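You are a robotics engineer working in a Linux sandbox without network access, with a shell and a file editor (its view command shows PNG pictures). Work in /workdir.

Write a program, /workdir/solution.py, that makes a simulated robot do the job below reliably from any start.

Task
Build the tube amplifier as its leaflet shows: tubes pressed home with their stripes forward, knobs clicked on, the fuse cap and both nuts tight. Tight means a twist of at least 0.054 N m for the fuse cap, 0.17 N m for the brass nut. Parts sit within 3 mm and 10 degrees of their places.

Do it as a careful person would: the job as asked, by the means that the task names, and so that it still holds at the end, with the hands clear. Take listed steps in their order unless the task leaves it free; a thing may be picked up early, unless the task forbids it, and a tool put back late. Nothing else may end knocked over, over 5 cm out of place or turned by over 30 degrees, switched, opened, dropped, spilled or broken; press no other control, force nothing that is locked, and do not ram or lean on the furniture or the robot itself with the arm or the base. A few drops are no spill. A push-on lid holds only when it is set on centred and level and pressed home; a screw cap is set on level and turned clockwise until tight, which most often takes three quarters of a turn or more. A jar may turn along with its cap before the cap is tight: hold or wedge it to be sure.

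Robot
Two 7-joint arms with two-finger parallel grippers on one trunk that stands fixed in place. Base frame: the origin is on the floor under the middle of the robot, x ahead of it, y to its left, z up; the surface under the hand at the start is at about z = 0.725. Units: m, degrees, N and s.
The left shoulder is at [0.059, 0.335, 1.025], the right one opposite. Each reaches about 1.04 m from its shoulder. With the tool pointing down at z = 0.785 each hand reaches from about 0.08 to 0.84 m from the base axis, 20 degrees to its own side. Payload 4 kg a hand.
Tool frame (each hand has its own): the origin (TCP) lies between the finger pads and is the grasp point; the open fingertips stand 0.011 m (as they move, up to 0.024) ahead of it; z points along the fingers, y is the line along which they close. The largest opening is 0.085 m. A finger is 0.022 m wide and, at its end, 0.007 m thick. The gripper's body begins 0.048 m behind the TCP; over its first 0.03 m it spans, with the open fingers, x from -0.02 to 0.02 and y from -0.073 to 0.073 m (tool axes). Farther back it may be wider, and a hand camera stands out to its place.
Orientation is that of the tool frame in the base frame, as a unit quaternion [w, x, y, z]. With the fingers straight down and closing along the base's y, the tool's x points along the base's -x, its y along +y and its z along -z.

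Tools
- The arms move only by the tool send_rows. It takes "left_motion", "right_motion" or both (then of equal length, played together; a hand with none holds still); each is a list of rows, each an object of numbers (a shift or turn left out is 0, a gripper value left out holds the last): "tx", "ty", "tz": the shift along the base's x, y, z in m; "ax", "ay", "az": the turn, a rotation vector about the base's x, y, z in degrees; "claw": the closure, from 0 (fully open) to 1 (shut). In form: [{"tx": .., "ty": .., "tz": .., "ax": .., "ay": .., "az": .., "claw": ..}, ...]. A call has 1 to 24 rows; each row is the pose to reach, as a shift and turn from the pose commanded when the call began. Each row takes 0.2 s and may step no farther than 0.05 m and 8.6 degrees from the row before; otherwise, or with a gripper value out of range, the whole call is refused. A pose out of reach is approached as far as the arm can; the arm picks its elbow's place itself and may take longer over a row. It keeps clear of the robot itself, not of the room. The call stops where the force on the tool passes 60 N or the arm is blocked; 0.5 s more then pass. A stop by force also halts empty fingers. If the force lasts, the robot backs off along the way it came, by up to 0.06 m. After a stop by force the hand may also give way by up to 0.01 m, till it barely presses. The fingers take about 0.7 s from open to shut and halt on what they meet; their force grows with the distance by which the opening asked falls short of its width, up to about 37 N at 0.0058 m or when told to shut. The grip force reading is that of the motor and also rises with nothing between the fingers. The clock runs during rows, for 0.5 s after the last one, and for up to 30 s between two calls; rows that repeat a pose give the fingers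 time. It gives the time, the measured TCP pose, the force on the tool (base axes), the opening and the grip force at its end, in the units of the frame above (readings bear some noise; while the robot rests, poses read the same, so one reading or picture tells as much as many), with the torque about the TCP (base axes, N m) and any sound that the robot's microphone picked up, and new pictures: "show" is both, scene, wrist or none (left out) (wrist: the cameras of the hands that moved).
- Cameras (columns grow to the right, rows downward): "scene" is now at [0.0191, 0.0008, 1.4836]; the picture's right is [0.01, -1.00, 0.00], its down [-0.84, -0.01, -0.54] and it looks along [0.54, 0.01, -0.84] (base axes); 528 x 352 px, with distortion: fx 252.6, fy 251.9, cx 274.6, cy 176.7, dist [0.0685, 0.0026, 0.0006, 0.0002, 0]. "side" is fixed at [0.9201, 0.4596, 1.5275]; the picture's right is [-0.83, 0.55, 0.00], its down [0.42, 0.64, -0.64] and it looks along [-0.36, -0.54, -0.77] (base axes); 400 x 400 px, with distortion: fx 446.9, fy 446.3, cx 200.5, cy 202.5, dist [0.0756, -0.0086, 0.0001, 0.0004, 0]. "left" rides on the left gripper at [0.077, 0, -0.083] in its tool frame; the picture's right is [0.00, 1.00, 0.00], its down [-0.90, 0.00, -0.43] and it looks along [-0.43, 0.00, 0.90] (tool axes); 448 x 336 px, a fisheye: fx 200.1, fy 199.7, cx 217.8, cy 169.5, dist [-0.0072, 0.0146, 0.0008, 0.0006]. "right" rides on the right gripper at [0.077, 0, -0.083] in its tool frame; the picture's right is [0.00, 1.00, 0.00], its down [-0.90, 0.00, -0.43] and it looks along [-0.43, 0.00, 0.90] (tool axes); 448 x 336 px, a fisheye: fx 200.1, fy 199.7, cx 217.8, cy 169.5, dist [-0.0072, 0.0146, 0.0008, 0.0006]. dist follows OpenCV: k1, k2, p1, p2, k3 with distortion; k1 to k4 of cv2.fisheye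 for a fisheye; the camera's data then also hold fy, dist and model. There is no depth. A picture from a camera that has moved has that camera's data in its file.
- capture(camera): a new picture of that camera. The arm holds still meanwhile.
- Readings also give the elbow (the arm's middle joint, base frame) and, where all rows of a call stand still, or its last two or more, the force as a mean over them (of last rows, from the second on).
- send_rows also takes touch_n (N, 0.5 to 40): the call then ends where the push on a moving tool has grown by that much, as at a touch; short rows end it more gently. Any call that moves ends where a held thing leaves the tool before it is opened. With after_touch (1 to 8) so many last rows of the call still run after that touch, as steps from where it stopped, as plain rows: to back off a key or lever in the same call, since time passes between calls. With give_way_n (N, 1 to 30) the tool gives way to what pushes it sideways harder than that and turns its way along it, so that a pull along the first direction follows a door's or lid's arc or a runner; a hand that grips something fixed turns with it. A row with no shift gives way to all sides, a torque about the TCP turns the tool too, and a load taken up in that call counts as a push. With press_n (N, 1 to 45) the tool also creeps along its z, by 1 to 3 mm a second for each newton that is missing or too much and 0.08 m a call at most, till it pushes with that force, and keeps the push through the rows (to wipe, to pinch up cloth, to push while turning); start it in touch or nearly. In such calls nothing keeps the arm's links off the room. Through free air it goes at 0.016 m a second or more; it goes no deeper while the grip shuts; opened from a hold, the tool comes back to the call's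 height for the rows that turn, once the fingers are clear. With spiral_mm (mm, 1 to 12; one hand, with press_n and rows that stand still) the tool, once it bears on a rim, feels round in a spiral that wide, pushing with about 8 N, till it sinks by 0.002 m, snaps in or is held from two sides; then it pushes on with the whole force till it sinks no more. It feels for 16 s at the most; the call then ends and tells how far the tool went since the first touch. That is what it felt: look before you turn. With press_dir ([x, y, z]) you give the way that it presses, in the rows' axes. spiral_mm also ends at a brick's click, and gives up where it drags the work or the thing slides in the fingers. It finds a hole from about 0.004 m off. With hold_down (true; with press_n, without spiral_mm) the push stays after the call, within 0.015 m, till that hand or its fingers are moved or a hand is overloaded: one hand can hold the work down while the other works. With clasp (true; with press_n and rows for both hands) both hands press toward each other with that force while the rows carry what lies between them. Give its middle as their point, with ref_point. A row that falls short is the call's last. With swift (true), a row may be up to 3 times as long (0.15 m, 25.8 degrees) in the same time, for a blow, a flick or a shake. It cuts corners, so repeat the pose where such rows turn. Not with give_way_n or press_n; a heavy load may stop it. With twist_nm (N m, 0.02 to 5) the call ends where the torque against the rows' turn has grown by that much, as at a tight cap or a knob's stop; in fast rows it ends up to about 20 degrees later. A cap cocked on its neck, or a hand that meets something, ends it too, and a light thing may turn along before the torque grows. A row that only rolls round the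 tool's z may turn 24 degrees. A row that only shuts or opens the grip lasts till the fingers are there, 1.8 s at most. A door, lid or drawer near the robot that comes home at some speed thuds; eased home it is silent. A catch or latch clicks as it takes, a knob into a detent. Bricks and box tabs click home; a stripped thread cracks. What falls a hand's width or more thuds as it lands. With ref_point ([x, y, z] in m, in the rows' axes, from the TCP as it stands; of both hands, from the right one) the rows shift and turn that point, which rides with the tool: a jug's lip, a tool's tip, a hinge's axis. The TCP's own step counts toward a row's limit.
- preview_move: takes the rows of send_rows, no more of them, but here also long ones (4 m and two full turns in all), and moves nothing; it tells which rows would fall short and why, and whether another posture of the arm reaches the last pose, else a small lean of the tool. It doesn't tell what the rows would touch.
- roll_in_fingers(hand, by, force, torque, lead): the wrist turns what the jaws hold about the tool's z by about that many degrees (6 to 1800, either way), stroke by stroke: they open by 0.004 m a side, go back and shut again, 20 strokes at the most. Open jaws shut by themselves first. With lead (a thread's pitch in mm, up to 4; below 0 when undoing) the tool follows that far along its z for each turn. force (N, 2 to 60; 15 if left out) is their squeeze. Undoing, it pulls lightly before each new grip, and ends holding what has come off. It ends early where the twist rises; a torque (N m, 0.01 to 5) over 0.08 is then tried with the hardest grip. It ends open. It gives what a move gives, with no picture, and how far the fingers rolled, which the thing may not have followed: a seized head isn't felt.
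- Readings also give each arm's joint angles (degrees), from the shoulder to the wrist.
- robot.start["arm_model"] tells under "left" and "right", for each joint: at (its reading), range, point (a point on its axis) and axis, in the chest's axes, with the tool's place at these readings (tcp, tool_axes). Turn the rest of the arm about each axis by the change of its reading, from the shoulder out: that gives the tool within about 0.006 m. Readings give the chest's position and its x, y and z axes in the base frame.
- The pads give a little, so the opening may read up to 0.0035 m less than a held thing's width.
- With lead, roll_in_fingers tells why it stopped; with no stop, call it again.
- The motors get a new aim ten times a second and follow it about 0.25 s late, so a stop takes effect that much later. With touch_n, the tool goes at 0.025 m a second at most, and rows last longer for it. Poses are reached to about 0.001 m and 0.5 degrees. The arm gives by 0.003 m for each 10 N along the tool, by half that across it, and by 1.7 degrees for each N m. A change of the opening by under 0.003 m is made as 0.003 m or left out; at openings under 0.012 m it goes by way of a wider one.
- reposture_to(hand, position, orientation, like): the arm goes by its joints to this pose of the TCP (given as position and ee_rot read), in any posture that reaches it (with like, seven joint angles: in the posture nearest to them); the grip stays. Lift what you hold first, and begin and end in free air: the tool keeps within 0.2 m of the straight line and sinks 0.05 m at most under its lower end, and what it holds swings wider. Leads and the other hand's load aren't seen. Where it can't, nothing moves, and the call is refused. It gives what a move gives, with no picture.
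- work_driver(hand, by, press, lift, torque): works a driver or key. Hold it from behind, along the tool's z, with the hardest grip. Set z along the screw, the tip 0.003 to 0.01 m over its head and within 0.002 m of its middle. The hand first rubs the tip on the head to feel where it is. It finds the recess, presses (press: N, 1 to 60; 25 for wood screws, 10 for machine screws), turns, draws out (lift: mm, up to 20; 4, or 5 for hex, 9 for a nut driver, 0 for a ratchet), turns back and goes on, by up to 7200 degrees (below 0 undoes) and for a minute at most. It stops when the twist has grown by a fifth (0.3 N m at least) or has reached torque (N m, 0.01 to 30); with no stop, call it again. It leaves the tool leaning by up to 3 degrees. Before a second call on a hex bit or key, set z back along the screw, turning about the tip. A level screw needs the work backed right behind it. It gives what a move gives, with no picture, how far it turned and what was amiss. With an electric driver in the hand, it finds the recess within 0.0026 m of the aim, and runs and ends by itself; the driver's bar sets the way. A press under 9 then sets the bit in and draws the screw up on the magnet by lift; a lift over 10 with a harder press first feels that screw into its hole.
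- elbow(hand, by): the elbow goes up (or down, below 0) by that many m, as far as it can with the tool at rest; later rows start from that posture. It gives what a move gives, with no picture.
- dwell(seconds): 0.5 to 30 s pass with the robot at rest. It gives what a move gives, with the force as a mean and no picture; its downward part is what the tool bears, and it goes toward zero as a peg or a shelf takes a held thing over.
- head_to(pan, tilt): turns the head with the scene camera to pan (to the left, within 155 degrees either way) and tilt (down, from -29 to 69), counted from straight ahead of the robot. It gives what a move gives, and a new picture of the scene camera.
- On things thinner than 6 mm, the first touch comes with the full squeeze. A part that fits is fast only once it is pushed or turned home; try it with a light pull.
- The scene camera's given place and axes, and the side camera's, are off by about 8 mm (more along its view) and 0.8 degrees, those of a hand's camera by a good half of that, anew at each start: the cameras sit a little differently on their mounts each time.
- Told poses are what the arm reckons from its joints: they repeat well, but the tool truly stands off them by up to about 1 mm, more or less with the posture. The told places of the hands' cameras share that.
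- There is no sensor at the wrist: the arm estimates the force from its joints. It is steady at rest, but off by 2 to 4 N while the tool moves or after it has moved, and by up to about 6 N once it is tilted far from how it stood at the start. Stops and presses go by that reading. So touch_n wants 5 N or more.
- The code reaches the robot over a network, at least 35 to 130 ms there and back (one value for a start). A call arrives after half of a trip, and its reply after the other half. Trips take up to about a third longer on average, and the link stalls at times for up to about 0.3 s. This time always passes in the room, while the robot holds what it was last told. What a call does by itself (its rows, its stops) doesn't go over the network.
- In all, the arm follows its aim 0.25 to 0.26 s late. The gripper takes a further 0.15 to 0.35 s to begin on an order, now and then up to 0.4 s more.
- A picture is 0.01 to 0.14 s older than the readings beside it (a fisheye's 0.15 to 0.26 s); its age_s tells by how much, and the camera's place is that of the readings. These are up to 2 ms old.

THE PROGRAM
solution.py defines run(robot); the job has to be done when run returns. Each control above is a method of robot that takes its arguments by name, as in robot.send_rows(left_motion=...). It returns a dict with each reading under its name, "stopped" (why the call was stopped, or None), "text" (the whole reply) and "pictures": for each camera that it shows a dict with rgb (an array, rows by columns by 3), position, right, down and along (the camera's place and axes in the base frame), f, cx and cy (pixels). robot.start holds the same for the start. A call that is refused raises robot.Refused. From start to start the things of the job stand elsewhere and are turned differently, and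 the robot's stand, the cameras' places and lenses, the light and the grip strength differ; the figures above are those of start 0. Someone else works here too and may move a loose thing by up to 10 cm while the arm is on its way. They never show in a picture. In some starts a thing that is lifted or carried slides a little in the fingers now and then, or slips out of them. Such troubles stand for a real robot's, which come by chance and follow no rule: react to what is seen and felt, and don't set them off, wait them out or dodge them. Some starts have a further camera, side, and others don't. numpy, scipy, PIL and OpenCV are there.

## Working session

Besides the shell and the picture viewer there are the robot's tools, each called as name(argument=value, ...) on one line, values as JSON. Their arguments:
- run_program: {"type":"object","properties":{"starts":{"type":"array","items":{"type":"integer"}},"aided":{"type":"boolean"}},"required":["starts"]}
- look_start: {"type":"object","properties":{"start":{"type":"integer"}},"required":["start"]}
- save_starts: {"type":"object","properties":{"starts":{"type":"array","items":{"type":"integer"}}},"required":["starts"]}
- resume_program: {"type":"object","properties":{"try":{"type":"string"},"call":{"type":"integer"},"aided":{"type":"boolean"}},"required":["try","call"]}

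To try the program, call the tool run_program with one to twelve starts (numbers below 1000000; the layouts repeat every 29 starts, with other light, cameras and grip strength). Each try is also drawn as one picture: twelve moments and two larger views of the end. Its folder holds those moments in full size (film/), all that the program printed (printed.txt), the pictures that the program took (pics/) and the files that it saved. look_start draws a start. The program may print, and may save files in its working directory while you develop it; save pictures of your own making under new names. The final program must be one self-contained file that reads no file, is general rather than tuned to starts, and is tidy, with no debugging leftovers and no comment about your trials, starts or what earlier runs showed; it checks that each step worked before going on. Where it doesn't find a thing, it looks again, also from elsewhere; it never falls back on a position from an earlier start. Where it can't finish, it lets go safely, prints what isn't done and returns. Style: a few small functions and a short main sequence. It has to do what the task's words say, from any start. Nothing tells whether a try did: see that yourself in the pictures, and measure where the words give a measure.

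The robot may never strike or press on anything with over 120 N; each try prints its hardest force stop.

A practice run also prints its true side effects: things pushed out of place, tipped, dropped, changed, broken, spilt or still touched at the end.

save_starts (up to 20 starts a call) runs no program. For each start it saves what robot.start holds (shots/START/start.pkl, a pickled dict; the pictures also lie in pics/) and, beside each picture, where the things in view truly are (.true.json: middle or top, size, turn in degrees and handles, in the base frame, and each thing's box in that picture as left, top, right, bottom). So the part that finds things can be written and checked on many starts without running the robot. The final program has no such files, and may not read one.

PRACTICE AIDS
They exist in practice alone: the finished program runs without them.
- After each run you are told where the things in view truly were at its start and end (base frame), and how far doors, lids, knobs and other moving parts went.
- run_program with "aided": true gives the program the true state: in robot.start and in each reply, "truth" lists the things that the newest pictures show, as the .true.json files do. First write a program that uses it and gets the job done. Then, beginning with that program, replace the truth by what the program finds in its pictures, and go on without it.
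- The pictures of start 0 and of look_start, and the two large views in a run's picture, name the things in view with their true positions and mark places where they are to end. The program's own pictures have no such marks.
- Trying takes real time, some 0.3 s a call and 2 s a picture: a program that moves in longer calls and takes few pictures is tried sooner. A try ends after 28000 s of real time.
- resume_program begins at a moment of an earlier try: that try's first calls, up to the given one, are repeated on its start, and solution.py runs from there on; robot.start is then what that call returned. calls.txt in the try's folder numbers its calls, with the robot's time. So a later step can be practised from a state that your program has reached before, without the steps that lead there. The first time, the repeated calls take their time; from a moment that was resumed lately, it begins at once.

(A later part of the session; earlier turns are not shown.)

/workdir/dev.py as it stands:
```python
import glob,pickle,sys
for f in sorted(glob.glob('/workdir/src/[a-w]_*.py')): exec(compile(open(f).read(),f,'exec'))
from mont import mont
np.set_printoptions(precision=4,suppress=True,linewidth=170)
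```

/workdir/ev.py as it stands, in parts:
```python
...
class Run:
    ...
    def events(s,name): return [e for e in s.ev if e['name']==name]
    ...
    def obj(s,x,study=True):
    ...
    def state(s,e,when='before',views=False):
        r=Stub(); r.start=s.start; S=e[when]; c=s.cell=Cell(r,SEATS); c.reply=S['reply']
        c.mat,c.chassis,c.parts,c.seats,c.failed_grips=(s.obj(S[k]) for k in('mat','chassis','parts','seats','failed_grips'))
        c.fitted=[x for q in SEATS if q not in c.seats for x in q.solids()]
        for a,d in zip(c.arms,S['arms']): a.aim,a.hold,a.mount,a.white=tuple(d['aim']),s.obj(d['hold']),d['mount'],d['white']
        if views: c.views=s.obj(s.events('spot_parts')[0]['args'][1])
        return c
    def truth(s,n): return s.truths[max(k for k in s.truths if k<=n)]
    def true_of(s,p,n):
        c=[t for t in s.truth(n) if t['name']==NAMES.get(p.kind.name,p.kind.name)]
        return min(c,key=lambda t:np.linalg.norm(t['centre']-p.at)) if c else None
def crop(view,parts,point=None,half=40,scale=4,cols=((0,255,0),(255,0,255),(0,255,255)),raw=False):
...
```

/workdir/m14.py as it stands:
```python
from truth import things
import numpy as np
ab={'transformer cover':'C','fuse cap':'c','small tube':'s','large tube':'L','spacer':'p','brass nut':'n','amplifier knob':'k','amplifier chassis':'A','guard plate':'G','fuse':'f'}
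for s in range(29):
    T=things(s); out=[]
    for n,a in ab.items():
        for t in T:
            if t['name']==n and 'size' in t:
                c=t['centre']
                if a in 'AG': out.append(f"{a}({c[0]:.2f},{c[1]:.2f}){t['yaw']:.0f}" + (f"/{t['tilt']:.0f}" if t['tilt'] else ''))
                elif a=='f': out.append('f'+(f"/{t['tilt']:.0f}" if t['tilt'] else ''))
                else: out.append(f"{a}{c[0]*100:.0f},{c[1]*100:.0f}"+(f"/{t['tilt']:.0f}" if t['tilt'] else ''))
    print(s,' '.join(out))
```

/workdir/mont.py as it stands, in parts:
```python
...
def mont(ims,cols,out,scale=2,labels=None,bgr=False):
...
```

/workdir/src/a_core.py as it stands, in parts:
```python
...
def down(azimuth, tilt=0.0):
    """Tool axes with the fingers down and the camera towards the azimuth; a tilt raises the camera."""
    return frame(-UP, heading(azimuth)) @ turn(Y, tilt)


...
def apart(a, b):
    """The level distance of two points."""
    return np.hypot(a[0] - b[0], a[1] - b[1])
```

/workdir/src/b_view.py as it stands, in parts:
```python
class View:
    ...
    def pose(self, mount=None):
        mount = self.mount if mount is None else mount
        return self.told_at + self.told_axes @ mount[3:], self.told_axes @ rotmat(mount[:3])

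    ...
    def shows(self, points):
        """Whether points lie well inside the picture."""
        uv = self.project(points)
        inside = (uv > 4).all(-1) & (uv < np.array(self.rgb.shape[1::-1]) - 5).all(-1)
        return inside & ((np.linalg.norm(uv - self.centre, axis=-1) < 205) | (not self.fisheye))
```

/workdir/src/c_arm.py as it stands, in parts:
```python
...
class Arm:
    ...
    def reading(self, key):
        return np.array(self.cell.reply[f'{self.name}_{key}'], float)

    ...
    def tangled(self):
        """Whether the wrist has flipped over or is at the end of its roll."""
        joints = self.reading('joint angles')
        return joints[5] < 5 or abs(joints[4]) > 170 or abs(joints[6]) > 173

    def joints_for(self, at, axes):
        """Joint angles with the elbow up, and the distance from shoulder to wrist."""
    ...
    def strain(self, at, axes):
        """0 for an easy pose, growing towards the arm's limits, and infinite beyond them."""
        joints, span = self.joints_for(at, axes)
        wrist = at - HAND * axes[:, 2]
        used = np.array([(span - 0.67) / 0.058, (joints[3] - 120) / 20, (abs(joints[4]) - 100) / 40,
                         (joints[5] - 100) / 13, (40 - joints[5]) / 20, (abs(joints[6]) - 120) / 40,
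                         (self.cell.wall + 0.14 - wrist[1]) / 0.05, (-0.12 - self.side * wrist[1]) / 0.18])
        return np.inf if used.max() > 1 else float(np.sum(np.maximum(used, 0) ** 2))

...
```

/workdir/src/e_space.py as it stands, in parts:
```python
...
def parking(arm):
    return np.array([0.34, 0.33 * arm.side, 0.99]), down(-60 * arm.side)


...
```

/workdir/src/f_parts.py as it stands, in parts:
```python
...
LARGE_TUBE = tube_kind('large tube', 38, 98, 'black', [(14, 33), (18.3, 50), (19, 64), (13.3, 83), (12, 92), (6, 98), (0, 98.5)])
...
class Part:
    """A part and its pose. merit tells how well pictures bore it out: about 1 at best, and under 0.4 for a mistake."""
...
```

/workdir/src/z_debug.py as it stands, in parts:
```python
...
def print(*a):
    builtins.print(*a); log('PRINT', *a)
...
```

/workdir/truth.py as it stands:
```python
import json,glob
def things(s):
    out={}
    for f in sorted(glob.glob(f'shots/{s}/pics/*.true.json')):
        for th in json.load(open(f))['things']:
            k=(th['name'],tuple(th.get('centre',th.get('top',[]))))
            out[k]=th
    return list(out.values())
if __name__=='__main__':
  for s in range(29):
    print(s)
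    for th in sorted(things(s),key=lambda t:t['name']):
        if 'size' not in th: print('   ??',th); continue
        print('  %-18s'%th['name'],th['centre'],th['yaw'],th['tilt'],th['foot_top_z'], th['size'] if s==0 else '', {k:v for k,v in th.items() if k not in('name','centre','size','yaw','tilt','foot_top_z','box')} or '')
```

```bash
cd /workdir && cat src/i_handle.py src/j_build.py src/z_debug.py
```

```text
def close_on(arm, hold):
    """Shut the fingers; tell whether they meet something of the right width."""
    return -0.0035 < arm.set_opening(0) - hold.width < 0.003


def let_go(arm, play, way):
    """Open the fingers by so much and take them away."""
    opening, arm.hold = arm.opening, None
    arm.set_opening(opening + play)
    arm.line(arm.aim[0] + way, step=0.015)


def grasp(arm, part, hold, pose, opening):
    cell, way = arm.cell, way_out(hold, pose[1])
    arm.set_opening(opening)
    travel(arm, pose[0] + way, pose[1])
    if rated(part.kind, part.at, part.axes, [picture(arm)]).merit < 0.25:
        cell.failed_grips.append(part.at)
        raise Trouble(f'the {part.kind.name} is no longer where it was')
    for _ in range(2):
        if arm.line(*pose, step=0.005, touch_n=6):
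            arm.line(arm.aim[0] + 0.001 * unit(way))
        if np.linalg.norm(arm.at - pose[0]) < 0.0045:
            break
    short = arm.axes.T @ (pose[0] - arm.at) * [1, 0, 1]
    if np.linalg.norm(short) > 0.0045 or not close_on(arm, hold):
        cell.failed_grips.append(part.at)
        arm.set_opening(opening)
        arm.line(pose[0] + way, step=0.015)
        raise Trouble(f'the grip on the {part.kind.name} failed')
    cell.parts.remove(part)
    arm.hold = hold.posed(hold.at + short, hold.axes)
    arm.line(arm.aim[0] + UP * 0.03, step=0.008)


def put_down(arm):
    """Lay what the hand holds on the bare table."""
    _, pose = table_plan(arm, arm.hold, free_spots(arm.cell))
    if not pose:
        raise Trouble(f'no place to lay the {arm.hold.kind.name} down')
    travel(arm, pose[0] + UP * 0.022, pose[1])
    for _ in range(2):
        if arm.at[2] > pose[0][2] + 0.0015:
            arm.line(pose[0] - UP * 0.004, step=0.003, touch_n=6)
    part, way = arm.hold.moved((arm.at, arm.axes)), way_out(arm.hold, pose[1])
    part.merit = 2
    arm.cell.parts.append(part)
    let_go(arm, 0.014, way)


def refit_hold(arm, views, shift, twist):
    """The hold as views (in the tool's frame) show it: the part may lie anyhow between the fingers' faces."""
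    hold, kind = arm.hold, arm.hold.kind
    size = np.sqrt(kind.size.max() * kind.width) * 1000

    def score(places, frames):
        strayed = np.linalg.norm(places - hold.at, axis=1) / shift + np.degrees(np.linalg.norm(frames[:, :, 2] - hold.axes[:, 2], axis=1)) / twist
        return (colour_match(kind, places, frames, views)[0] / size ** 2 + edge_match(kind, places, frames, views)[0] / size
                - 0.03 * strayed)

    places, frames = evolve(score, hold.at[None], hold.axes[None], np.array([shift, 0, shift]), [0, twist, 0], 7, 1)
    return hold.posed(places[0], frames[0])


def in_tool(arm, view):
    return view.moved(inverse(arm.at, arm.axes))


def hands_gap(hold, theirs, opening):
    """The least gap between a hand with one hold on a part and the other hand on its way to another."""
    at, axes = theirs.tool_for(hold)
    own = hand_balls(hold.width + 0.016)
    other = np.vstack([placed(hand_balls(opening), at - back * axes[:, 2], axes) for back in (0, 0.02, 0.05)])
    return np.min(np.linalg.norm(own[:, None, :3] - other[:, :3], axis=2) - own[:, 3:] - other[:, 3])


def meeting_plan(arm, offers):
    """Of the offers (cost, hold for the other hand) the best, and where the tube should be held out for it."""
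    hold, other, solids = arm.hold, arm.other, arm.cell.in_the_way()
    towards = other.side if hold.style == 'base' else arm.side
    places = []
    for x, z, azimuth, rise, spin in product((0.33, 0.39, 0.45), (0.83, 0.88, 0.94), (55, 80, 105, 130), (15, 35, 55), range(0, 360, 20)):
        axes = frame(heading(azimuth * towards) + UP * np.tan(np.radians(rise)), UP) @ turn(UP, spin)
        tube = Part(hold.kind, np.array([x, 0, z]), axes)
        pose = hold.tool_for(tube)
        if pose[1][2, 2] < -0.3 and (strain := arm.strain(*pose)) < 1:
            places.append((strain + (z - 0.83) / 0.08 + (1 + pose[1][2, 2]) ** 2, tube))

    def hindrance(theirs, tube):
        own, pose = hold.tool_for(tube), theirs.tool_for(tube)
        rolls = [(own[0], own[1] @ turn(UP, roll)) for roll in range(0, 360, 60 if hold.style == 'top' else 360)]
        poses = [(pose[0] - back * pose[1][:, 2], pose[1]) for back in (0, 0.08)]
        strain = np.inf if pose[1][2, 2] > -0.3 else max(other.strain(*each) for each in poses) + (1 + pose[1][2, 2]) ** 2
        if theirs.style == 'top':
            rolls += [(pose[0], pose[1] @ turn(UP, roll)) for roll in range(60, 360, 60)]
        return strain if strain > 3 or clearances(hand_balls(0.06), rolls + poses, solids).min() > 0.015 else np.inf

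    @cache
    def place_for(theirs):
        if hands_gap(hold, theirs, theirs.width + 0.024) < 0.003:
            return np.inf, None
        return cheapest(places, lambda tube: hindrance(theirs, tube))

    least = min([cost for cost, _ in places], default=0)
    _, best = cheapest([(cost + least, theirs) for cost, theirs in offers], lambda theirs: max(place_for(theirs)[0] - least - 0.4, 0))
    if not best:
        raise Trouble(f'the hands cannot meet with the {hold.kind.name}')
    return best[0], place_for(best[0])[1][0]


def meet(arm, offers):
    """Hold the tube out, and bring the other hand to just short of the best of the offered holds."""
    theirs, tube = meeting_plan(arm, offers)
    travel(arm, *arm.hold.tool_for(tube))
    arm.other.set_opening(theirs.width + 0.024)
    at, axes = theirs.tool_for(tube)
    travel(arm.other, at - 0.08 * axes[:, 2], axes, alone=False)
    return theirs


def hand_over(giver, theirs):
    taker = giver.other
    giver.hold = refit_hold(giver, [in_tool(giver, picture(arm)) for arm in (giver, taker)], 0.004, 12)
    at, axes = theirs.tool_for(giver.hold.moved((giver.at, giver.axes)))
    if taker.strain(at, axes) == np.inf or angle_between(axes[:, 2], taker.axes[:, 2]) > 20:
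        return giver
    taker.line(at - 0.07 * axes[:, 2], axes, step=0.015)
    taker.line(at, step=0.005, touch_n=8)
    if np.linalg.norm(taker.at - at) > 0.004 or not close_on(taker, theirs):
        taker.set_opening(theirs.width + 0.024)
        taker.line(at - 0.08 * axes[:, 2], step=0.015)
        raise Trouble(f'the {theirs.kind.name} could not be handed over')
    taker.hold = theirs
    let_go(giver, 0.016, -0.08 * giver.axes[:, 2])
    return taker


def stripe_shows(tube, view):
    """For every other degree round a tube's base, how much of a light streak a view shows there, and how well it sees."""
    normals = np.array([heading(angle) for angle in range(0, 360, 2)]) @ tube.axes.T
    grid = tube.at + 0.0155 * normals + (np.linspace(0.016, 0.028, 9) - tube.kind.height / 2)[:, None, None] * tube.axes[:, 2]
    light = np.median(view.sample(grid)[..., 1], 0) / 255
    sight = np.clip(np.sum(unit(view.pose()[0] - grid[4]) * normals, 1) - 0.4, 0, 0.3) * view.sample(grid, view.clear).mean(0)
    return light - np.maximum(np.roll(light, 6), np.roll(light, -6)), sight


def read_stripe(arm):
    """Turn the tube before the other hand's camera, to learn how it is held and where its stripe is."""
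    roll = arm.side * arm.joints_for(*arm.aim)[0][6]
    at, axes = arm.aim
    views = []
    for wanted in np.arange(-150, 151, 50) * (-1 if roll > 0 else 1):
        arm.glide(arm.swing(arm.aim, (at, axes @ turn(UP, wanted - roll))))
        views.append(in_tool(arm, picture(arm.other)))
    hold = arm.hold = refit_hold(arm, views, 0.003, 6)
    streaks, sights = map(np.array, zip(*[stripe_shows(polish(hold, [view], 0.0008), view) for view in views]))
    streaks = ndimage.gaussian_filter1d(streaks, 1, mode='wrap')
    steady = np.where(sights > 0.05, ndimage.maximum_filter1d(streaks, 5, mode='wrap'), 1).min(0) * (sights.max(0) > 0.05)
    score = steady + (streaks * sights).sum(0) / (sights.sum(0) + 0.05)
    if score.max() < 0.1:
        raise Trouble(f'the stripe of the {hold.kind.name} was not seen')
    arm.hold = hold.spun(2 * score.argmax() + 90)


def pass_tube(arm, seat):
    """Pass a tube between the hands until one holds it so that it can go in with its stripe forward."""
    prospects, known, met = Prospects(arm.cell, seat), False, False
    for _ in range(7):
        if arm.hold.style == 'base':
            offers = [(cost + prospects.direct(arm.other, each), each) for cost, hold in holds(seat.kind) if hold.style == 'top'
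                      for each in spins(hold)]
            offers = offers if known else [(abs(each.lean) / 10, each) for _, each in offers if abs(each.lean) < 15]
        else:
            offers = [(abs(hold.lean - 90) / 30, each) for cost, hold in holds(seat.kind)
                      if hold.style == 'base' and cost == 0 and 65 < hold.lean < 115 for each in spins(hold)[::2]]
        if arm.hold.style == 'top':
            if not met:
                meet(arm, offers)
            read_stripe(arm)
            known = True
            if prospects.direct(arm, arm.hold) < prospects.least[arm] + 1.5:
                return arm
        arm, met = hand_over(arm, meet(arm, offers)), True
    raise Trouble(f'no good hold on the {seat.kind.name}')


def fetch(cell, seat):
    """The arm that has taken a part for this seat; none if the part first had to be laid down anew."""
    part, views = locate(cell, seat.kind)
    arm, hold, pose, opening, staged = pick_plan(cell, part, views, seat)
    grasp(arm, part, hold, pose, opening)
    if staged:
        return put_down(arm)
    return pass_tube(arm, seat) if seat.kind in TUBES else arm


SEATS = ([Seat(COVER, 'cover', TRANSFORMER, 0, 0.034), Seat(FUSE, 'fuse', FUSE_HOLDER, 0, 0.022),
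          Seat(CAP, 'fuse cap', FUSE_HOLDER, 0.0187, 0.032)]
         + [Seat(SMALL_TUBE, f'{name} small tube', SOCKETS[i], 0.002, 0.014) for name, i in (('left', 1), ('right', 2))]
         + [Seat(LARGE_TUBE, f'{name} large tube', SOCKETS[i], 0.002, 0.014) for name, i in (('left', 0), ('right', 3))]
         + [Seat(SPACER, f'{name} spacer', stud, 0, 0.051) for name, stud in zip(('left', 'right'), STUDS)]
         + [Seat(PLATE, 'guard plate', np.zeros(3), 0.034, 0.099)]
         + [Seat(NUT, f'{name} nut', stud, 0.045, 0.051) for name, stud in zip(('left', 'right'), STUDS)]
         + [Seat(KNOB, f'{name} knob', shaft, 0.0035, 0.013) for name, shaft in zip(('left', 'middle', 'right'), SHAFTS)])
# For what is screwed on: pitch, the most turns it can take, the twist to stop at, and how far the grip is asked to give.
THREADS = {CAP: (0.0013, 4, 0.14, 0.0048), NUT: (0.001, 9, 0.25, 0.01)}


def find_chassis_again(arm):
    overview(arm.cell)
    if not place_chassis(arm.cell, [view for view, _, _ in view_chassis(arm.cell, [arm])]):
        raise Trouble('the chassis was not found again')


def hover(arm, seat):
    """Bring the part to just over its seat, checking on the chassis and on the hold."""
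    cell = arm.cell
    for _ in range(3):
        _, spin = seat_plan(arm, arm.hold, seat)
        if spin is None:
            break
        at, axes = arm.hold.tool_for(seat.part(spin).moved(cell.chassis))
        travel(arm, at + UP * (seat.drop + 0.015), axes)
        view = picture(arm)
        if not track_chassis(cell, view):
            find_chassis_again(arm.other)
            continue
        check_hold(arm, view)
        at, axes = arm.hold.tool_for(seat.part(spin).moved(cell.chassis))
        arm.line(at + cell.chassis[1][:, 2] * (seat.drop + 0.006), axes, step=0.005)
        return
    raise Trouble(f'the {seat.name} could not be brought over its place')


def check_hold(arm, view):
    pass


def gap(arm, seat):
    """How far the held part is over its seat."""
    part = arm.hold.moved((arm.at, arm.axes)).moved(inverse(*arm.cell.chassis))
    return (part.at - seat.part().at)[2]


def press(arm, poses, force, **options):
    return arm.send(poses, press_n=force, press_dir=list(-arm.cell.chassis[1][:, 2]), **options)


def find_keyway(arm, seat):
    """Turn a tube to and fro on its socket until its key drops in."""
    up, turned = arm.cell.chassis[1][:, 2], 0
    for angle in (8, 0, -8, -16, -24, -16, -8, 0, 8, 16, 24, 16, 8, 0):
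        if gap(arm, seat) < 0.005:
            return
        at, axes = arm.aim
        middle, R = at + axes @ arm.hold.at, turn(up, angle - turned)
        press(arm, [(middle + R @ (at - middle), R @ axes)] * 4, 8)
        turned = angle


def lower(arm, seat):
    """Lower the part on to its seat, feeling for the way in where it meets a rim."""
    up, slack = arm.cell.chassis[1][:, 2], 0.0012 if seat.kind is CAP else 0.003
    for attempt in range(4):
        arm.line(arm.aim[0] - up * (max(gap(arm, seat), 0) + 0.003), step=0.004, touch_n=6)
        if gap(arm, seat) < slack + 0.001 * attempt:
            return
        if seat.kind in TUBES and (gap(arm, seat) < 0.0105) != attempt % 2:
            find_keyway(arm, seat)
        else:
            press(arm, [arm.aim] * 4, 9, spiral_mm=3 + attempt)
        arm.ease()
        if gap(arm, seat) < slack + 0.001:
            return
    raise Trouble(f'the {seat.name} does not go on to its place')


def press_home(arm, snaps):
    """Press ever harder until a snap is heard; tell whether it was."""
    for force in (18, 24, 30):
        if arm.cell.snaps == snaps:
            press(arm, [arm.aim] * 6, force)
    arm.ease()
    return arm.cell.snaps > snaps


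def press_on_top(arm, seat, snaps):
    """Press a part home with closed fingertips."""
    top = seat.part().moved(arm.cell.chassis).at + UP * seat.kind.height / 2
    arm.set_opening(0)
    at = top - arm.aim[1][:, 2] * tip_ahead(0)
    arm.line(at + UP * 0.012, step=0.01)
    home = arm.line(at - UP * 0.004, step=0.003, touch_n=6) and press_home(arm, snaps)
    arm.line(at + UP * 0.03, step=0.01)
    return home


def insert(arm, seat):
    cell, snaps, pressed = arm.cell, arm.cell.snaps, seat.kind in TUBES + (KNOB,)
    hover(arm, seat)
    lower(arm, seat)
    home = not pressed or press_home(arm, snaps)
    rise = np.linalg.norm(way_out(arm.hold, arm.axes))
    let_go(arm, 0.006, cell.chassis[1][:, 2] * rise)
    cell.unsure = seat
    if not (home or press_on_top(arm, seat, snaps)):
        raise Trouble(f'the {seat.name} did not snap home')
    check_seated(arm, seat)


def check_seated(arm, seat):
    pass


def screw_plan(cell, seat):
    """The arm and the middle pose for quarter turns on a part on its thread."""
    hold, solids = next(hold for _, hold in holds(seat.kind) if hold.lean == 0), cell.obstacles()
    poses = {spin: hold.tool_for(seat.part(spin).moved(cell.chassis)) for spin in range(0, 360, 15)}

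    def sweep(spin):
        return [poses[(spin + turned) % 360] for turned in (-45, -15, 15, 45)]

    choices = [(max(stretch(arm, pose, UP * 0.03) for pose in sweep(spin)), arm, spin) for arm in cell.arms for spin in poses]
    _, best = cheapest(choices, lambda arm, spin: max(crowding((at - UP * 0.004, axes), hold.width + 0.009, UP * 0.03, solids)
                                                      for at, axes in sweep(spin)))
    if not best:
        raise Trouble(f'no room to turn the {seat.name}')
    return best[0], hold, best[1]


def tighten(cell, seat):
    """Screw a part down by quarter turns until the twist stops two of them early."""
    pitch, turns, twist, give = THREADS[seat.kind]
    arm, hold, spin = screw_plan(cell, seat)
    up, opening, stops = cell.chassis[1][:, 2], hold.width + 0.009, 0
    at, axes = hold.tool_for(seat.part(spin + 45).moved(cell.chassis))
    arm.set_opening(opening)
    travel(arm, at + up * 0.03, axes)
    arm.line(at, step=0.005, touch_n=6)
    for stroke in range(4 * turns):
        width = arm.set_opening(hold.width - give)
        if abs(width - hold.width) > 0.003:
            break
        goal = at - up * 0.0012, turn(up, -90) @ axes
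        stopped = arm.play(straight(arm.aim, goal, turn_step=10), twist_nm=twist)
        stops = stops + 1 if stopped and (not stops or angle_between(arm.axes[:, 0], axes[:, 0]) < 50) else 0
        at = at + (arm.at - at) * [0.5, 0.5, 0] - up * pitch / 4 * (stroke < 2.5 * turns)
        arm.set_opening(opening)
        if stops == 2:
            break
        arm.play(straight(arm.aim, (at, axes), turn_step=22.5))
    arm.set_opening(opening)
    arm.line(arm.aim[0] + up * 0.035, step=0.012)
    if stops < 2:
        raise Trouble(f'the {seat.name} did not get tight')


def recover(cell):
    """Free the hands after a trouble, and note where a lost part is to be looked for."""
    for arm in cell.arms:
        if arm.hold and arm.opening < 0.6 * arm.hold.width:
            lost, arm.hold = arm.hold.moved((arm.at, arm.axes)), None
            lost.at[2] -= min(floor.distance(lost.at) for floor in cell.floors()) - lost.kind.width / 2
            cell.parts.append(Part(lost.kind, lost.at, np.eye(3), 2))
        arm.ease()
        if arm.at[2] < 0.9:
            arm.line(arm.aim[0] + UP * 0.04, step=0.01)
    if cell.unsure:
        part, cell.unsure = cell.unsure.part().moved(cell.chassis), None
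        cell.parts.append(Part(part.kind, part.at, part.axes, 2))
    for arm in cell.arms:
        if arm.hold:
            put_down(arm)


def fit(cell, seat):
    """Bring a part to a seat and make it fast there; tell whether that was done."""
    troubled = False
    for _ in range(10):
        try:
            if troubled:
                recover(cell)
            troubled = False
            if arm := fetch(cell, seat):
                insert(arm, seat)
                if seat.kind in THREADS:
                    tighten(cell, seat)
                return True
        except (Trouble, cell.robot.Refused) as trouble:
            print(f'{seat.name}: {trouble}')
            troubled = True
    return False


def run(robot):
    cell = Cell(robot, SEATS)
    try:
        calibrate(cell)
        take_stock(cell)
        while cell.seats and fit(cell, cell.seats[0]):
            seat, cell.unsure = cell.seats.pop(0), None
            cell.fitted += seat.solids()
            cell.parts = [part for part in cell.parts if cell.wanted(part.kind)]
        recover(cell)
        for arm in cell.arms:
            park(arm)
    except (Trouble, robot.Refused) as trouble:
        print(trouble)
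    print('Not done: ' + ', '.join(seat.name for seat in cell.seats) if cell.seats else 'The amplifier is built.')


import time, pickle, traceback, builtins
np.set_printoptions(precision=4, suppress=True, linewidth=220)
NAMES = {'cover': 'transformer cover', 'nut': 'brass nut', 'knob': 'amplifier knob'}
class G: cell = None; depth = 0; log = None; ev = None; n = 0; t = 0; truth = []; T0 = time.time(); known = {}
def log(*a):
    if G.log: builtins.print('[%d %.0fs]' % (G.n, G.t) + ' ' * G.depth, *a, file=G.log, flush=True)
def print(*a):
    builtins.print(*a); log('PRINT', *a)
def mm(v): return np.round(np.asarray(v) * 1000, 1).tolist()
def plain(x):
    if isinstance(x, Hold): return ('Hold', x.kind.name, x.at.copy(), x.axes.copy(), x.width, x.style)
    if isinstance(x, Part): return ('Part', x.kind.name, x.at.copy(), x.axes.copy(), x.merit)
    if isinstance(x, Kind): return ('Kind', x.name)
    if isinstance(x, Seat): return ('Seat', x.name)
    if isinstance(x, Arm): return ('Arm', x.name)
    if isinstance(x, Cell): return ('Cell',)
    if isinstance(x, View): return ('View', x.id, x.told_at, x.told_axes, x.mount.copy(), getattr(x, 'white', None), getattr(x, 'balls', None))
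    if isinstance(x, (list, tuple)): return [plain(e) for e in x]
    if isinstance(x, dict): return {k: plain(v) for k, v in x.items()}
    if isinstance(x, np.ndarray): return x.copy()
    return x if isinstance(x, (int, float, str, bool, type(None), np.generic)) else repr(x)
def snapshot():
    c = G.cell
    return plain(dict(mat=c.mat, chassis=c.chassis, parts=c.parts, seats=c.seats, failed_grips=c.failed_grips,
                      arms=[dict(aim=a.aim, hold=a.hold, mount=a.mount, white=a.white) for a in c.arms],
                      reply={k: v for k, v in c.reply.items() if k not in ('pictures', 'text', 'truth', 'arm_model')}))
def event(name, **kw):
    if G.ev: pickle.dump(dict(name=name, n=G.n, t=G.t, **kw), G.ev); G.ev.flush()
class Spy:
    def __init__(s, r): s.r = r; s.start = r.start; s.Refused = r.Refused
    def __getattr__(s, k):
        def f(**kw):
            out = getattr(s.r, k)(**kw); G.n += 1; G.t = out.get('t', G.t)
            for cam, p in (out.get('pictures') or {}).items(): p['id'] = (G.n, cam)
            if out.get('truth') and out.get('pictures'):
                G.truth = [t for t in out['truth'] if 'centre' in t]; event('truth', truth=G.truth)
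                for t in G.truth:
                    if t['name'] in ('amplifier chassis', 'green work mat'): G.known[t['name']] = t
            if k != 'capture': event('call', kind=k, kw=kw, out={a: b for a, b in out.items() if a not in ('pictures', 'truth')})
            opts = {a: b for a, b in kw.items() if not a.endswith('motion') and a != 'press_dir'}
            if k == 'send_rows' and (opts or out['stopped'] or out.get('heard')):
                h = 'left' if 'left_motion' in kw else 'right'; c = G.cell; a = c.arms[h == 'right']; c.reply = out
                where = mm(a.at)
                if a.hold and c.chassis:
                    p = a.hold.moved((a.at, a.axes)).moved(inverse(*c.chassis)); where = ('foot', mm(p.at - p.axes[:, 2] * p.kind.height / 2))
                log('   .', h[0], opts, where, 'F', out[h + '_contact_force'], 'T', out[h + '_torque'], 'w', out[h + '_width'], (out['stopped'] or '').replace('stopped in ', '')[:90], out.get('heard') or '')
            return out
        return f
_init = View.__init__
def _view_init(s, picture, mount): _init(s, picture, mount); s.id = picture.get('id')
View.__init__ = _view_init
_studied = studied
def studied(view, white, balls): view.white, view.balls = white, balls; return _studied(view, white, balls)
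_cell_init = Cell.__init__
def _ci(s, robot, seats): G.cell = s; _cell_init(s, robot, seats)
Cell.__init__ = _ci
def versus(p, truth=None):
    c = [t for t in truth or G.truth if t['name'] == NAMES.get(p.kind.name, p.kind.name)]
    if not c: return 'truth -'
    t = min(c, key=lambda t: np.linalg.norm(t['centre'] - p.at))
    return 'err %s tilt %.0f/%s yaw %.0f/%s' % (mm(p.at - t['centre']), p.tilt, t['tilt'], angle_about(UP, X, p.axes[:, 0]), t['yaw'])
def show(x):
    if isinstance(x, Hold): return '<hold %s %s lean %.0f at %s>' % (x.kind.name, x.style, x.lean, mm(x.at))
    if isinstance(x, Part): return '<%s %s tilt %.0f m %.2f>' % (x.kind.name, mm(x.at), x.tilt, x.merit)
    if isinstance(x, (Kind, Seat, Arm)): return x.name
    if isinstance(x, Cell): return ''
    if isinstance(x, View): return 'v%s' % (x.id and x.id[0])
    if isinstance(x, np.ndarray): return str(x.round(3).tolist()) if x.ndim == 1 else 'z%s' % x[:, 2].round(2).tolist()
    if isinstance(x, (list, tuple)): return '(' + ' '.join(show(e) for e in x[:8]) + ')'
    return '%.3f' % x if isinstance(x, float) else str(x)[:20]
def held(a): return a.hold and show(a.hold) + ' ' + versus(a.hold.moved((a.at, a.axes)))
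def chassis_error():
    c, t = G.cell.chassis, G.known.get('amplifier chassis')
    return t and 'chassis err %s yaw %.1f/%s tilt %.1f/%s' % (mm(c[0] + c[1] @ [0, 0.005, 0.0073] - t['centre']), angle_about(UP, X, c[1][:, 0]), t['yaw'], angle_between(c[1][:, 2], UP), t['tilt'])
def seat_error(seat):
    p = seat.part().moved(G.cell.chassis); return versus(p)
AFTER = dict(overview=lambda r, *a: chassis_error(), calibrate=lambda r, *a: (chassis_error(), [a.mount for a in G.cell.arms], [a.white for a in G.cell.arms]),
             track_chassis=lambda r, *a: chassis_error(), refit=lambda r, *a: versus(r),
             take_stock=lambda r, *a: (mm(G.cell.mat[0]), angle_about(UP, X, G.cell.mat[1][:, 0]), G.known.get('green work mat'), [show(p) for p in G.cell.parts]),
             check_hold=lambda r, a, *b: held(a), read_stripe=lambda r, a: held(a), refit_hold=lambda r, a, *b: versus(r.moved((a.at, a.axes))),
             check_seated=lambda r, a, seat: seat_error(seat))
def traced(name, keep):
    f = globals()[name]
    def g(*a, **kw):
        before = snapshot() if keep else None; args = plain(a) if keep else None; n0 = G.n; t0 = time.process_time(); mark = len(G.log.buffer_marks) if 0 else 0
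        log('>', name, ' '.join(show(x) for x in a)); G.depth += 1
        try: r = f(*a, **kw)
        except BaseException as e:
            G.depth -= 1; log('!', name, repr(e))
            if keep: event(name, n0=n0, args=args, kw=plain(kw), before=before, error=repr(e))
            raise
        G.depth -= 1
        log('<', name, '' if r is None else show(r), 'cpu %.1f' % (time.process_time() - t0), AFTER[name](r, *a) if name in AFTER else '')
        if keep: event(name, n0=n0, args=args, kw=plain(kw), before=before, after=snapshot(), result=plain(r))
        return r
    globals()[name] = g
for _n in '''overview calibrate place_chassis touch_deck take_stock spot_parts examine refit pick_plan grasp put_down refit_hold meeting_plan hand_over read_stripe
 find_chassis_again hover track_chassis check_hold lower find_keyway press_home press_on_top check_seated screw_plan tighten recover fit survey'''.split():
    if _n in globals(): traced(_n, True)
_run = run
def run(robot):
    G.log, G.ev = open('log.txt', 'w'), open('events.pkl', 'wb')
    event('start', start={k: v for k, v in robot.start.items() if k != 'pictures'})
    try:
        _run(Spy(robot))
    except Exception:
        log(traceback.format_exc()); builtins.print(traceback.format_exc()[-700:])
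    builtins.print('t %.0f calls %d real %.0f cpu %.0f' % (G.t, G.n, time.time() - G.T0, time.process_time()))
```

```bash
cd /workdir && python - <<'E'
import re
p='src/e_space.py'; s=open(p).read()
s=s.replace("return np.array([0.34, 0.33 * arm.side, 0.99]), down(-60 * arm.side)","return np.array([0.42, 0.36 * arm.side, 0.94]), down(-30 * arm.side)")
open(p,'w').write(s)
p='src/c_arm.py'; s=open(p).read()
s=s.replace("""        \"\"\"Whether the wrist has flipped over or is at the end of its roll.\"\"\"
        joints = self.reading('joint angles')
        return joints[5] < 5 or abs(joints[4]) > 170 or abs(joints[6]) > 173""","""        \"\"\"Whether the shoulder or the wrist has flipped over, or the wrist is at the end of its roll.\"\"\"
        joints = self.reading('joint angles')
        return joints[5] < 5 or np.any(np.abs(joints[::2]) > [130, 110, 170, 173])""")
s=s.replace("""        used = np.array([(span - 0.67) / 0.058, (joints[3] - 120) / 20, (abs(joints[4]) - 100) / 40,
                         (joints[5] - 100) / 13, (40 - joints[5]) / 20, (abs(joints[6]) - 120) / 40,
                         (self.cell.wall + 0.14 - wrist[1]) / 0.05, (-0.12 - self.side * wrist[1]) / 0.18])""","""        used = np.array([(span - 0.67) / 0.058, (18 - joints[1]) / 13, (joints[3] - 120) / 20, (abs(joints[4]) - 100) / 40,
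                         (joints[5] - 100) / 13, (40 - joints[5]) / 20, (abs(joints[6]) - 120) / 40,
                         (self.cell.wall + 0.14 - wrist[1]) / 0.05, (0.30 - apart(wrist, parking(self.other)[0])) / 0.12])""")
open(p,'w').write(s)
E
cat > t1.py <<'E'
from ev import *
r=Run(22,13); c=r.state(r.events('refit')[0])
for a in c.arms:
    print(a.joints_for(*parking(a)), a.strain(*parking(a)))
E
python t1.py; python m14.py | head -60
```

```text
(array([ -3.9615,  14.6069,   0.    , 110.9344,   0.    ,  54.4587,  33.9615]), np.float64(0.42584768403721646)) 0.06812575038986839
(array([ -3.9615,  14.6069,   0.    , 110.9344,  -0.    ,  54.4587,  33.9615]), np.float64(0.42584768403721646)) 0.06812575038986839
0 C55,20 c61,-25 s62,24/95 s62,18/95 L77,24 L76,18 p56,-24 p52,-21 n72,-22 n80,-26/40 k60,-19 k51,-9/32 k71,-26 A(0.61,-0.00)-90 G(0.75,-0.00)-90 f
1 C60,29 c61,-11 s51,33/92 s68,23 L79,39/90 L76,23 p63,-18 p51,-3 n67,-14 n77,-15 k62,-23/35 k57,-21 k68,-24/93 A(0.61,0.05)-90 G(0.75,0.05)-90
2 C52,22 c64,-14 s42,22/92 s58,26/92 L71,24 L57,18/41 p69,-18 p59,-23 n58,-14 n61,-18 k56,-29/89 k53,-25 k45,-23/93 A(0.49,0.03)17/2 G(0.70,0.00)-90
3 C46,17/15 c50,-22 s56,17/92 s59,10/92 L72,16 L72,10 p64,-14 p49,-27 n74,-24 n60,-29 k65,-22 k59,-20 k66,-28 A(0.46,-0.06)-172/3 G(0.71,-0.08)-89
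4 C53,19/11 c51,-27/90 s64,14/92 s43,13/92 L75,27/86 L78,8 p54,-31 p61,-33 n60,-36 n54,-38 k73,-36 k67,-29 k66,-33 A(0.63,-0.10)-90 G(0.77,-0.10)-90
5 C50,20 c71,-23 s64,26/92 s56,12/92 L71,20 L71,13 p46,-14 p67,-34/90 n67,-23 n56,-33 k61,-22 k49,-36/180 k58,-27 A(0.56,-0.05)-90 G(0.70,-0.05)-90 f
6 C54,18 c75,-28 s67,32/83 s62,19/92 L76,24 L76,18 p70,-21 p81,-7 n59,-22 n59,-14 k64,-30/180 k50,-21 k66,-16 A(0.54,0.01)23/2 G(0.75,0.00)-90
7 C56,14 c57,-31 s57,27/92 s77,15/54 L32,22/86 L68,25/86 p76,-18 p46,-30 n74,-32/40 n68,-27 k56,-23 k50,-23 k66,-23 A(0.45,-0.03)-159/3 G(0.70,-0.05)-90
8 C49,14 c77,-27/88 s57,7/92 s68,25/92 L50,4/90 L54,28/90 p74,-33 p76,-18 n58,-23 n62,-28 k50,-26 k49,-34/93 k66,-28 A(0.50,-0.12)2/1 G(0.70,-0.05)-90
9 C49,12 c71,-20 s62,20 s48,31/92 L71,20 L71,14 p62,-28 p51,-27 n57,-31 n67,-28 k49,-21 k43,-31/180 k65,-32/36 A(0.48,-0.06)-160/2 G(0.70,-0.04)-89
10 C48,28 c74,-24/88 s63,35/92 s63,23 L56,26/90 L71,23 p59,-17 p70,-16 n46,-22/39 n76,-14/38 k55,-11 k53,-19 k46,-9/34 A(0.56,0.05)-90 G(0.70,0.05)-90 f
11 C49,21 c63,-5 s63,7/92 s62,17 L57,22/90 L71,17 p56,-26 p74,-19 n56,-33 n65,-28 k53,-19 k64,-21 k60,-20 A(0.52,-0.01)94 G(0.70,-0.01)-90 f
12 C56,22 c60,-23 s65,31/92 s71,34/92 L84,25/90 L76,19 p73,-29/90 p75,-14 n60,-19 n77,-19 k67,-28 k54,-18 k71,-18 A(0.53,-0.01)35/3 G(0.76,0.01)-89
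13 C49,24 c66,-25 s62,18 s53,34/92 L71,24 L71,18 p52,-23 p46,-26 n56,-17 n60,-28 k52,-17 k46,-20/28 k52,-28/30 A(0.56,0.00)-90 G(0.70,0.00)-90
14 C50,19/12 c64,-9 s57,27/92 s57,18/92 L76,26 L62,26/90 p78,-20 p72,-13 n69,1 n80,-28 k53,-23 k58,-9 k60,-24 A(0.51,0.03)2/3 G(0.75,0.02)-90
15 C52,23/16 c74,-20 s67,29/92 s56,16/92 L71,20 L71,13 p68,-34/90 p57,-29 n46,-0/27 n46,-31/33 k50,-24 k50,-29 k67,-26 A(0.56,-0.05)-90 G(0.70,-0.05)-90
16 C48,19/90 c74,-16 s50,26/79 s57,26/92 L74,33/86 L65,31/86 p70,-17 p68,-22 n72,-22 n64,-20 k55,-28 k54,-20 k58,-17 A(0.61,0.00)-90 G(0.75,0.00)-90
17 C44,5/19 c62,-32 s62,19/92 s63,8 L73,22/88 L71,8 p53,-34 p52,-29 n66,-28 n76,-36/32 k70,-26 k49,-34 k54,-38/32 A(0.45,-0.13)-175/3 G(0.70,-0.10)-90 f
18 C52,8 c68,-32 s67,14/92 s60,2/92 L76,10 L76,3 p58,-38 p81,-27 n65,-43/31 n73,-37 k56,-34 k50,-41 k80,-34 A(0.61,-0.15)-90 G(0.75,-0.15)-90 f
19 C52,17 c57,-34 s58,20/108 s60,11/92 L82,18/90 L74,10 p76,-34 p81,-26/90 n74,-28 n64,-30 k53,-29 k62,-36 k71,-24 A(0.50,-0.10)-29/3 G(0.74,-0.07)-89
20 C54,20 c72,-28/88 s72,32/92 s62,30/92 L85,25/86 L63,21/86 p68,-24 p75,-16 n76,-20 n62,-24 k50,-24 k69,-9 k55,-28/93 A(0.51,-0.01)-25/3 G(0.75,0.00)-90
21 C54,29/15 c77,-28/87 s69,29/92 s68,18 L76,24 L82,17/86 p70,-29/90 p63,-29/90 n67,-21 n62,-13 k60,-20 k70,-12 k57,-14 A(0.54,0.01)13/2 G(0.75,0.00)-90
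22 C53,22 c69,-25 s64,14 s41,14/92 L76,37/90 L72,14 p63,-30 p69,-28 n55,-29 n46,-33 k48,-22 k45,-16 k46,-6/31 A(0.57,-0.04)-91 G(0.71,-0.04)-91
23 C56,10 c66,-36 s63,15 s45,15/78 L71,15 L71,8 p60,-24 p77,-18/73 n65,2 n61,-38/30 k51,-25 k52,-31 k65,-31 A(0.48,-0.11)11/2 G(0.70,-0.10)-90
24 C47,16/15 c67,-33 s55,14/92 s58,9/92 L72,20/102 L71,8 p66,-38 p45,-34 n67,-29 n62,-34 k57,-34 k45,-12/29 k62,-29 A(0.56,-0.10)-91 G(0.70,-0.10)-91
25 C54,26 c72,-20 s57,33/92 s63,19/92 L76,24 L76,18 p66,-25 p61,-25 n51,-28 n81,-8/35 k51,-18 k65,-20 k73,-24 A(0.52,-0.02)-27/2 G(0.75,0.00)-90
26 C56,25 c75,-21/88 s52,33/92 s64,25 L72,31 L72,24 p59,-11 p57,-15 n60,-19 n68,-14 k48,-12 k53,-21/93 k46,-20/30 A(0.56,0.07)-93 G(0.70,0.07)-93
27 C53,22 c77,-28 s70,29/92 s63,22/92 L88,30/90 L76,18 p51,-18 p58,-25 n72,-18 n51,-25/33 k70,-23 k50,-0 k55,-16 A(0.61,0.00)-90 G(0.75,0.00)-90
28 C53,12 c51,-41 s57,4/92 s51,2/92 L78,8/101 L71,3 p67,-36 p46,-34 n62,-30 n62,-42/45 k45,-42 k59,-38 k75,-41 A(0.47,-0.14)-163/2 G(0.70,-0.15)-90 f
```

```bash
cd /workdir && cat > t2.py <<'E'
from ev import *
ims=[];labels=[]
for st in (13,5,21,23):
    r=Run(22,st); e=r.events('spot_parts')[0]; c=r.state(e); views=r.obj(e['args'][1],study=False)
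    for t in r.truth(e['n0']):
        if t['name']=='large tube' and t['tilt']<10:
            p=Part(LARGE_TUBE,np.array(t['centre']),np.eye(3))
            vs=sorted([v for v in views if v.shows(p.at)],key=lambda v:np.linalg.norm(v.pose()[0]-p.at))[:3]
            for v in vs: ims.append(crop(v,[p],half=60,scale=2,raw=True)); labels.append(str(st))
            break
    for e in r.events('refit'):
        if e['args'][1][1]=='large tube':
            g=r.obj(e['args'][1]); t=r.true_of(g,e['n0'])
            if t['tilt']<10:
                for v in r.obj(e['args'][2],study=False): ims.append(crop(v,[g],point=t['centre'],half=60,scale=2,raw=True)); labels.append('ex%d'%st)
                break
mont(ims,6,'v/a.png',1,labels)
E
python t2.py
```

```text
(no output)
```

View /workdir/v/a.png

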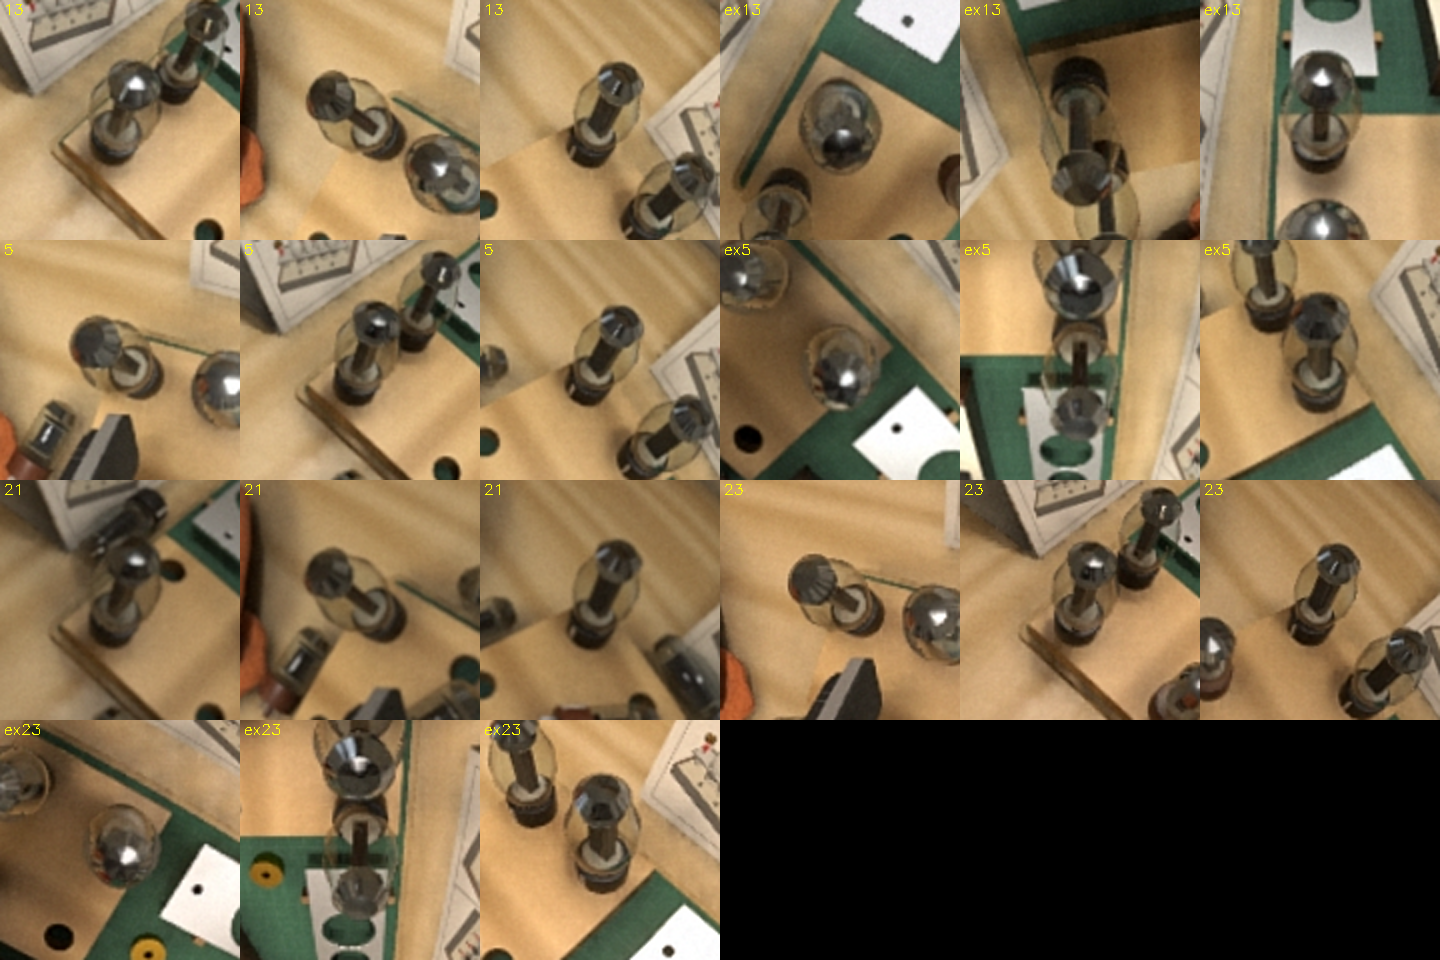

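```bash
cd /workdir && cat > t2.py <<'E'
from ev import *
ims=[];labels=[]
for st,kind in ((8,'large tube'),(20,'large tube'),(8,'small tube'),(13,'small tube'),(23,'small tube')):
    r=Run(22,st); 
    for e in r.events('refit'):
        if e['args'][1][1]==kind:
            c=r.state(e); p=r.obj(e['result']); t=r.true_of(p,e['n0'])
            if st in (13,23) and t['tilt']>10: continue
            for i,v in enumerate(r.obj(e['args'][2],study=False)): ims.append(crop(v,[p],half=50,scale=3,raw=i!=1)); labels.append('ex%d'%st)
            break
mont(ims,5,'v/a.png',1,labels)
E
python t2.py
```

```text
(no output)
```

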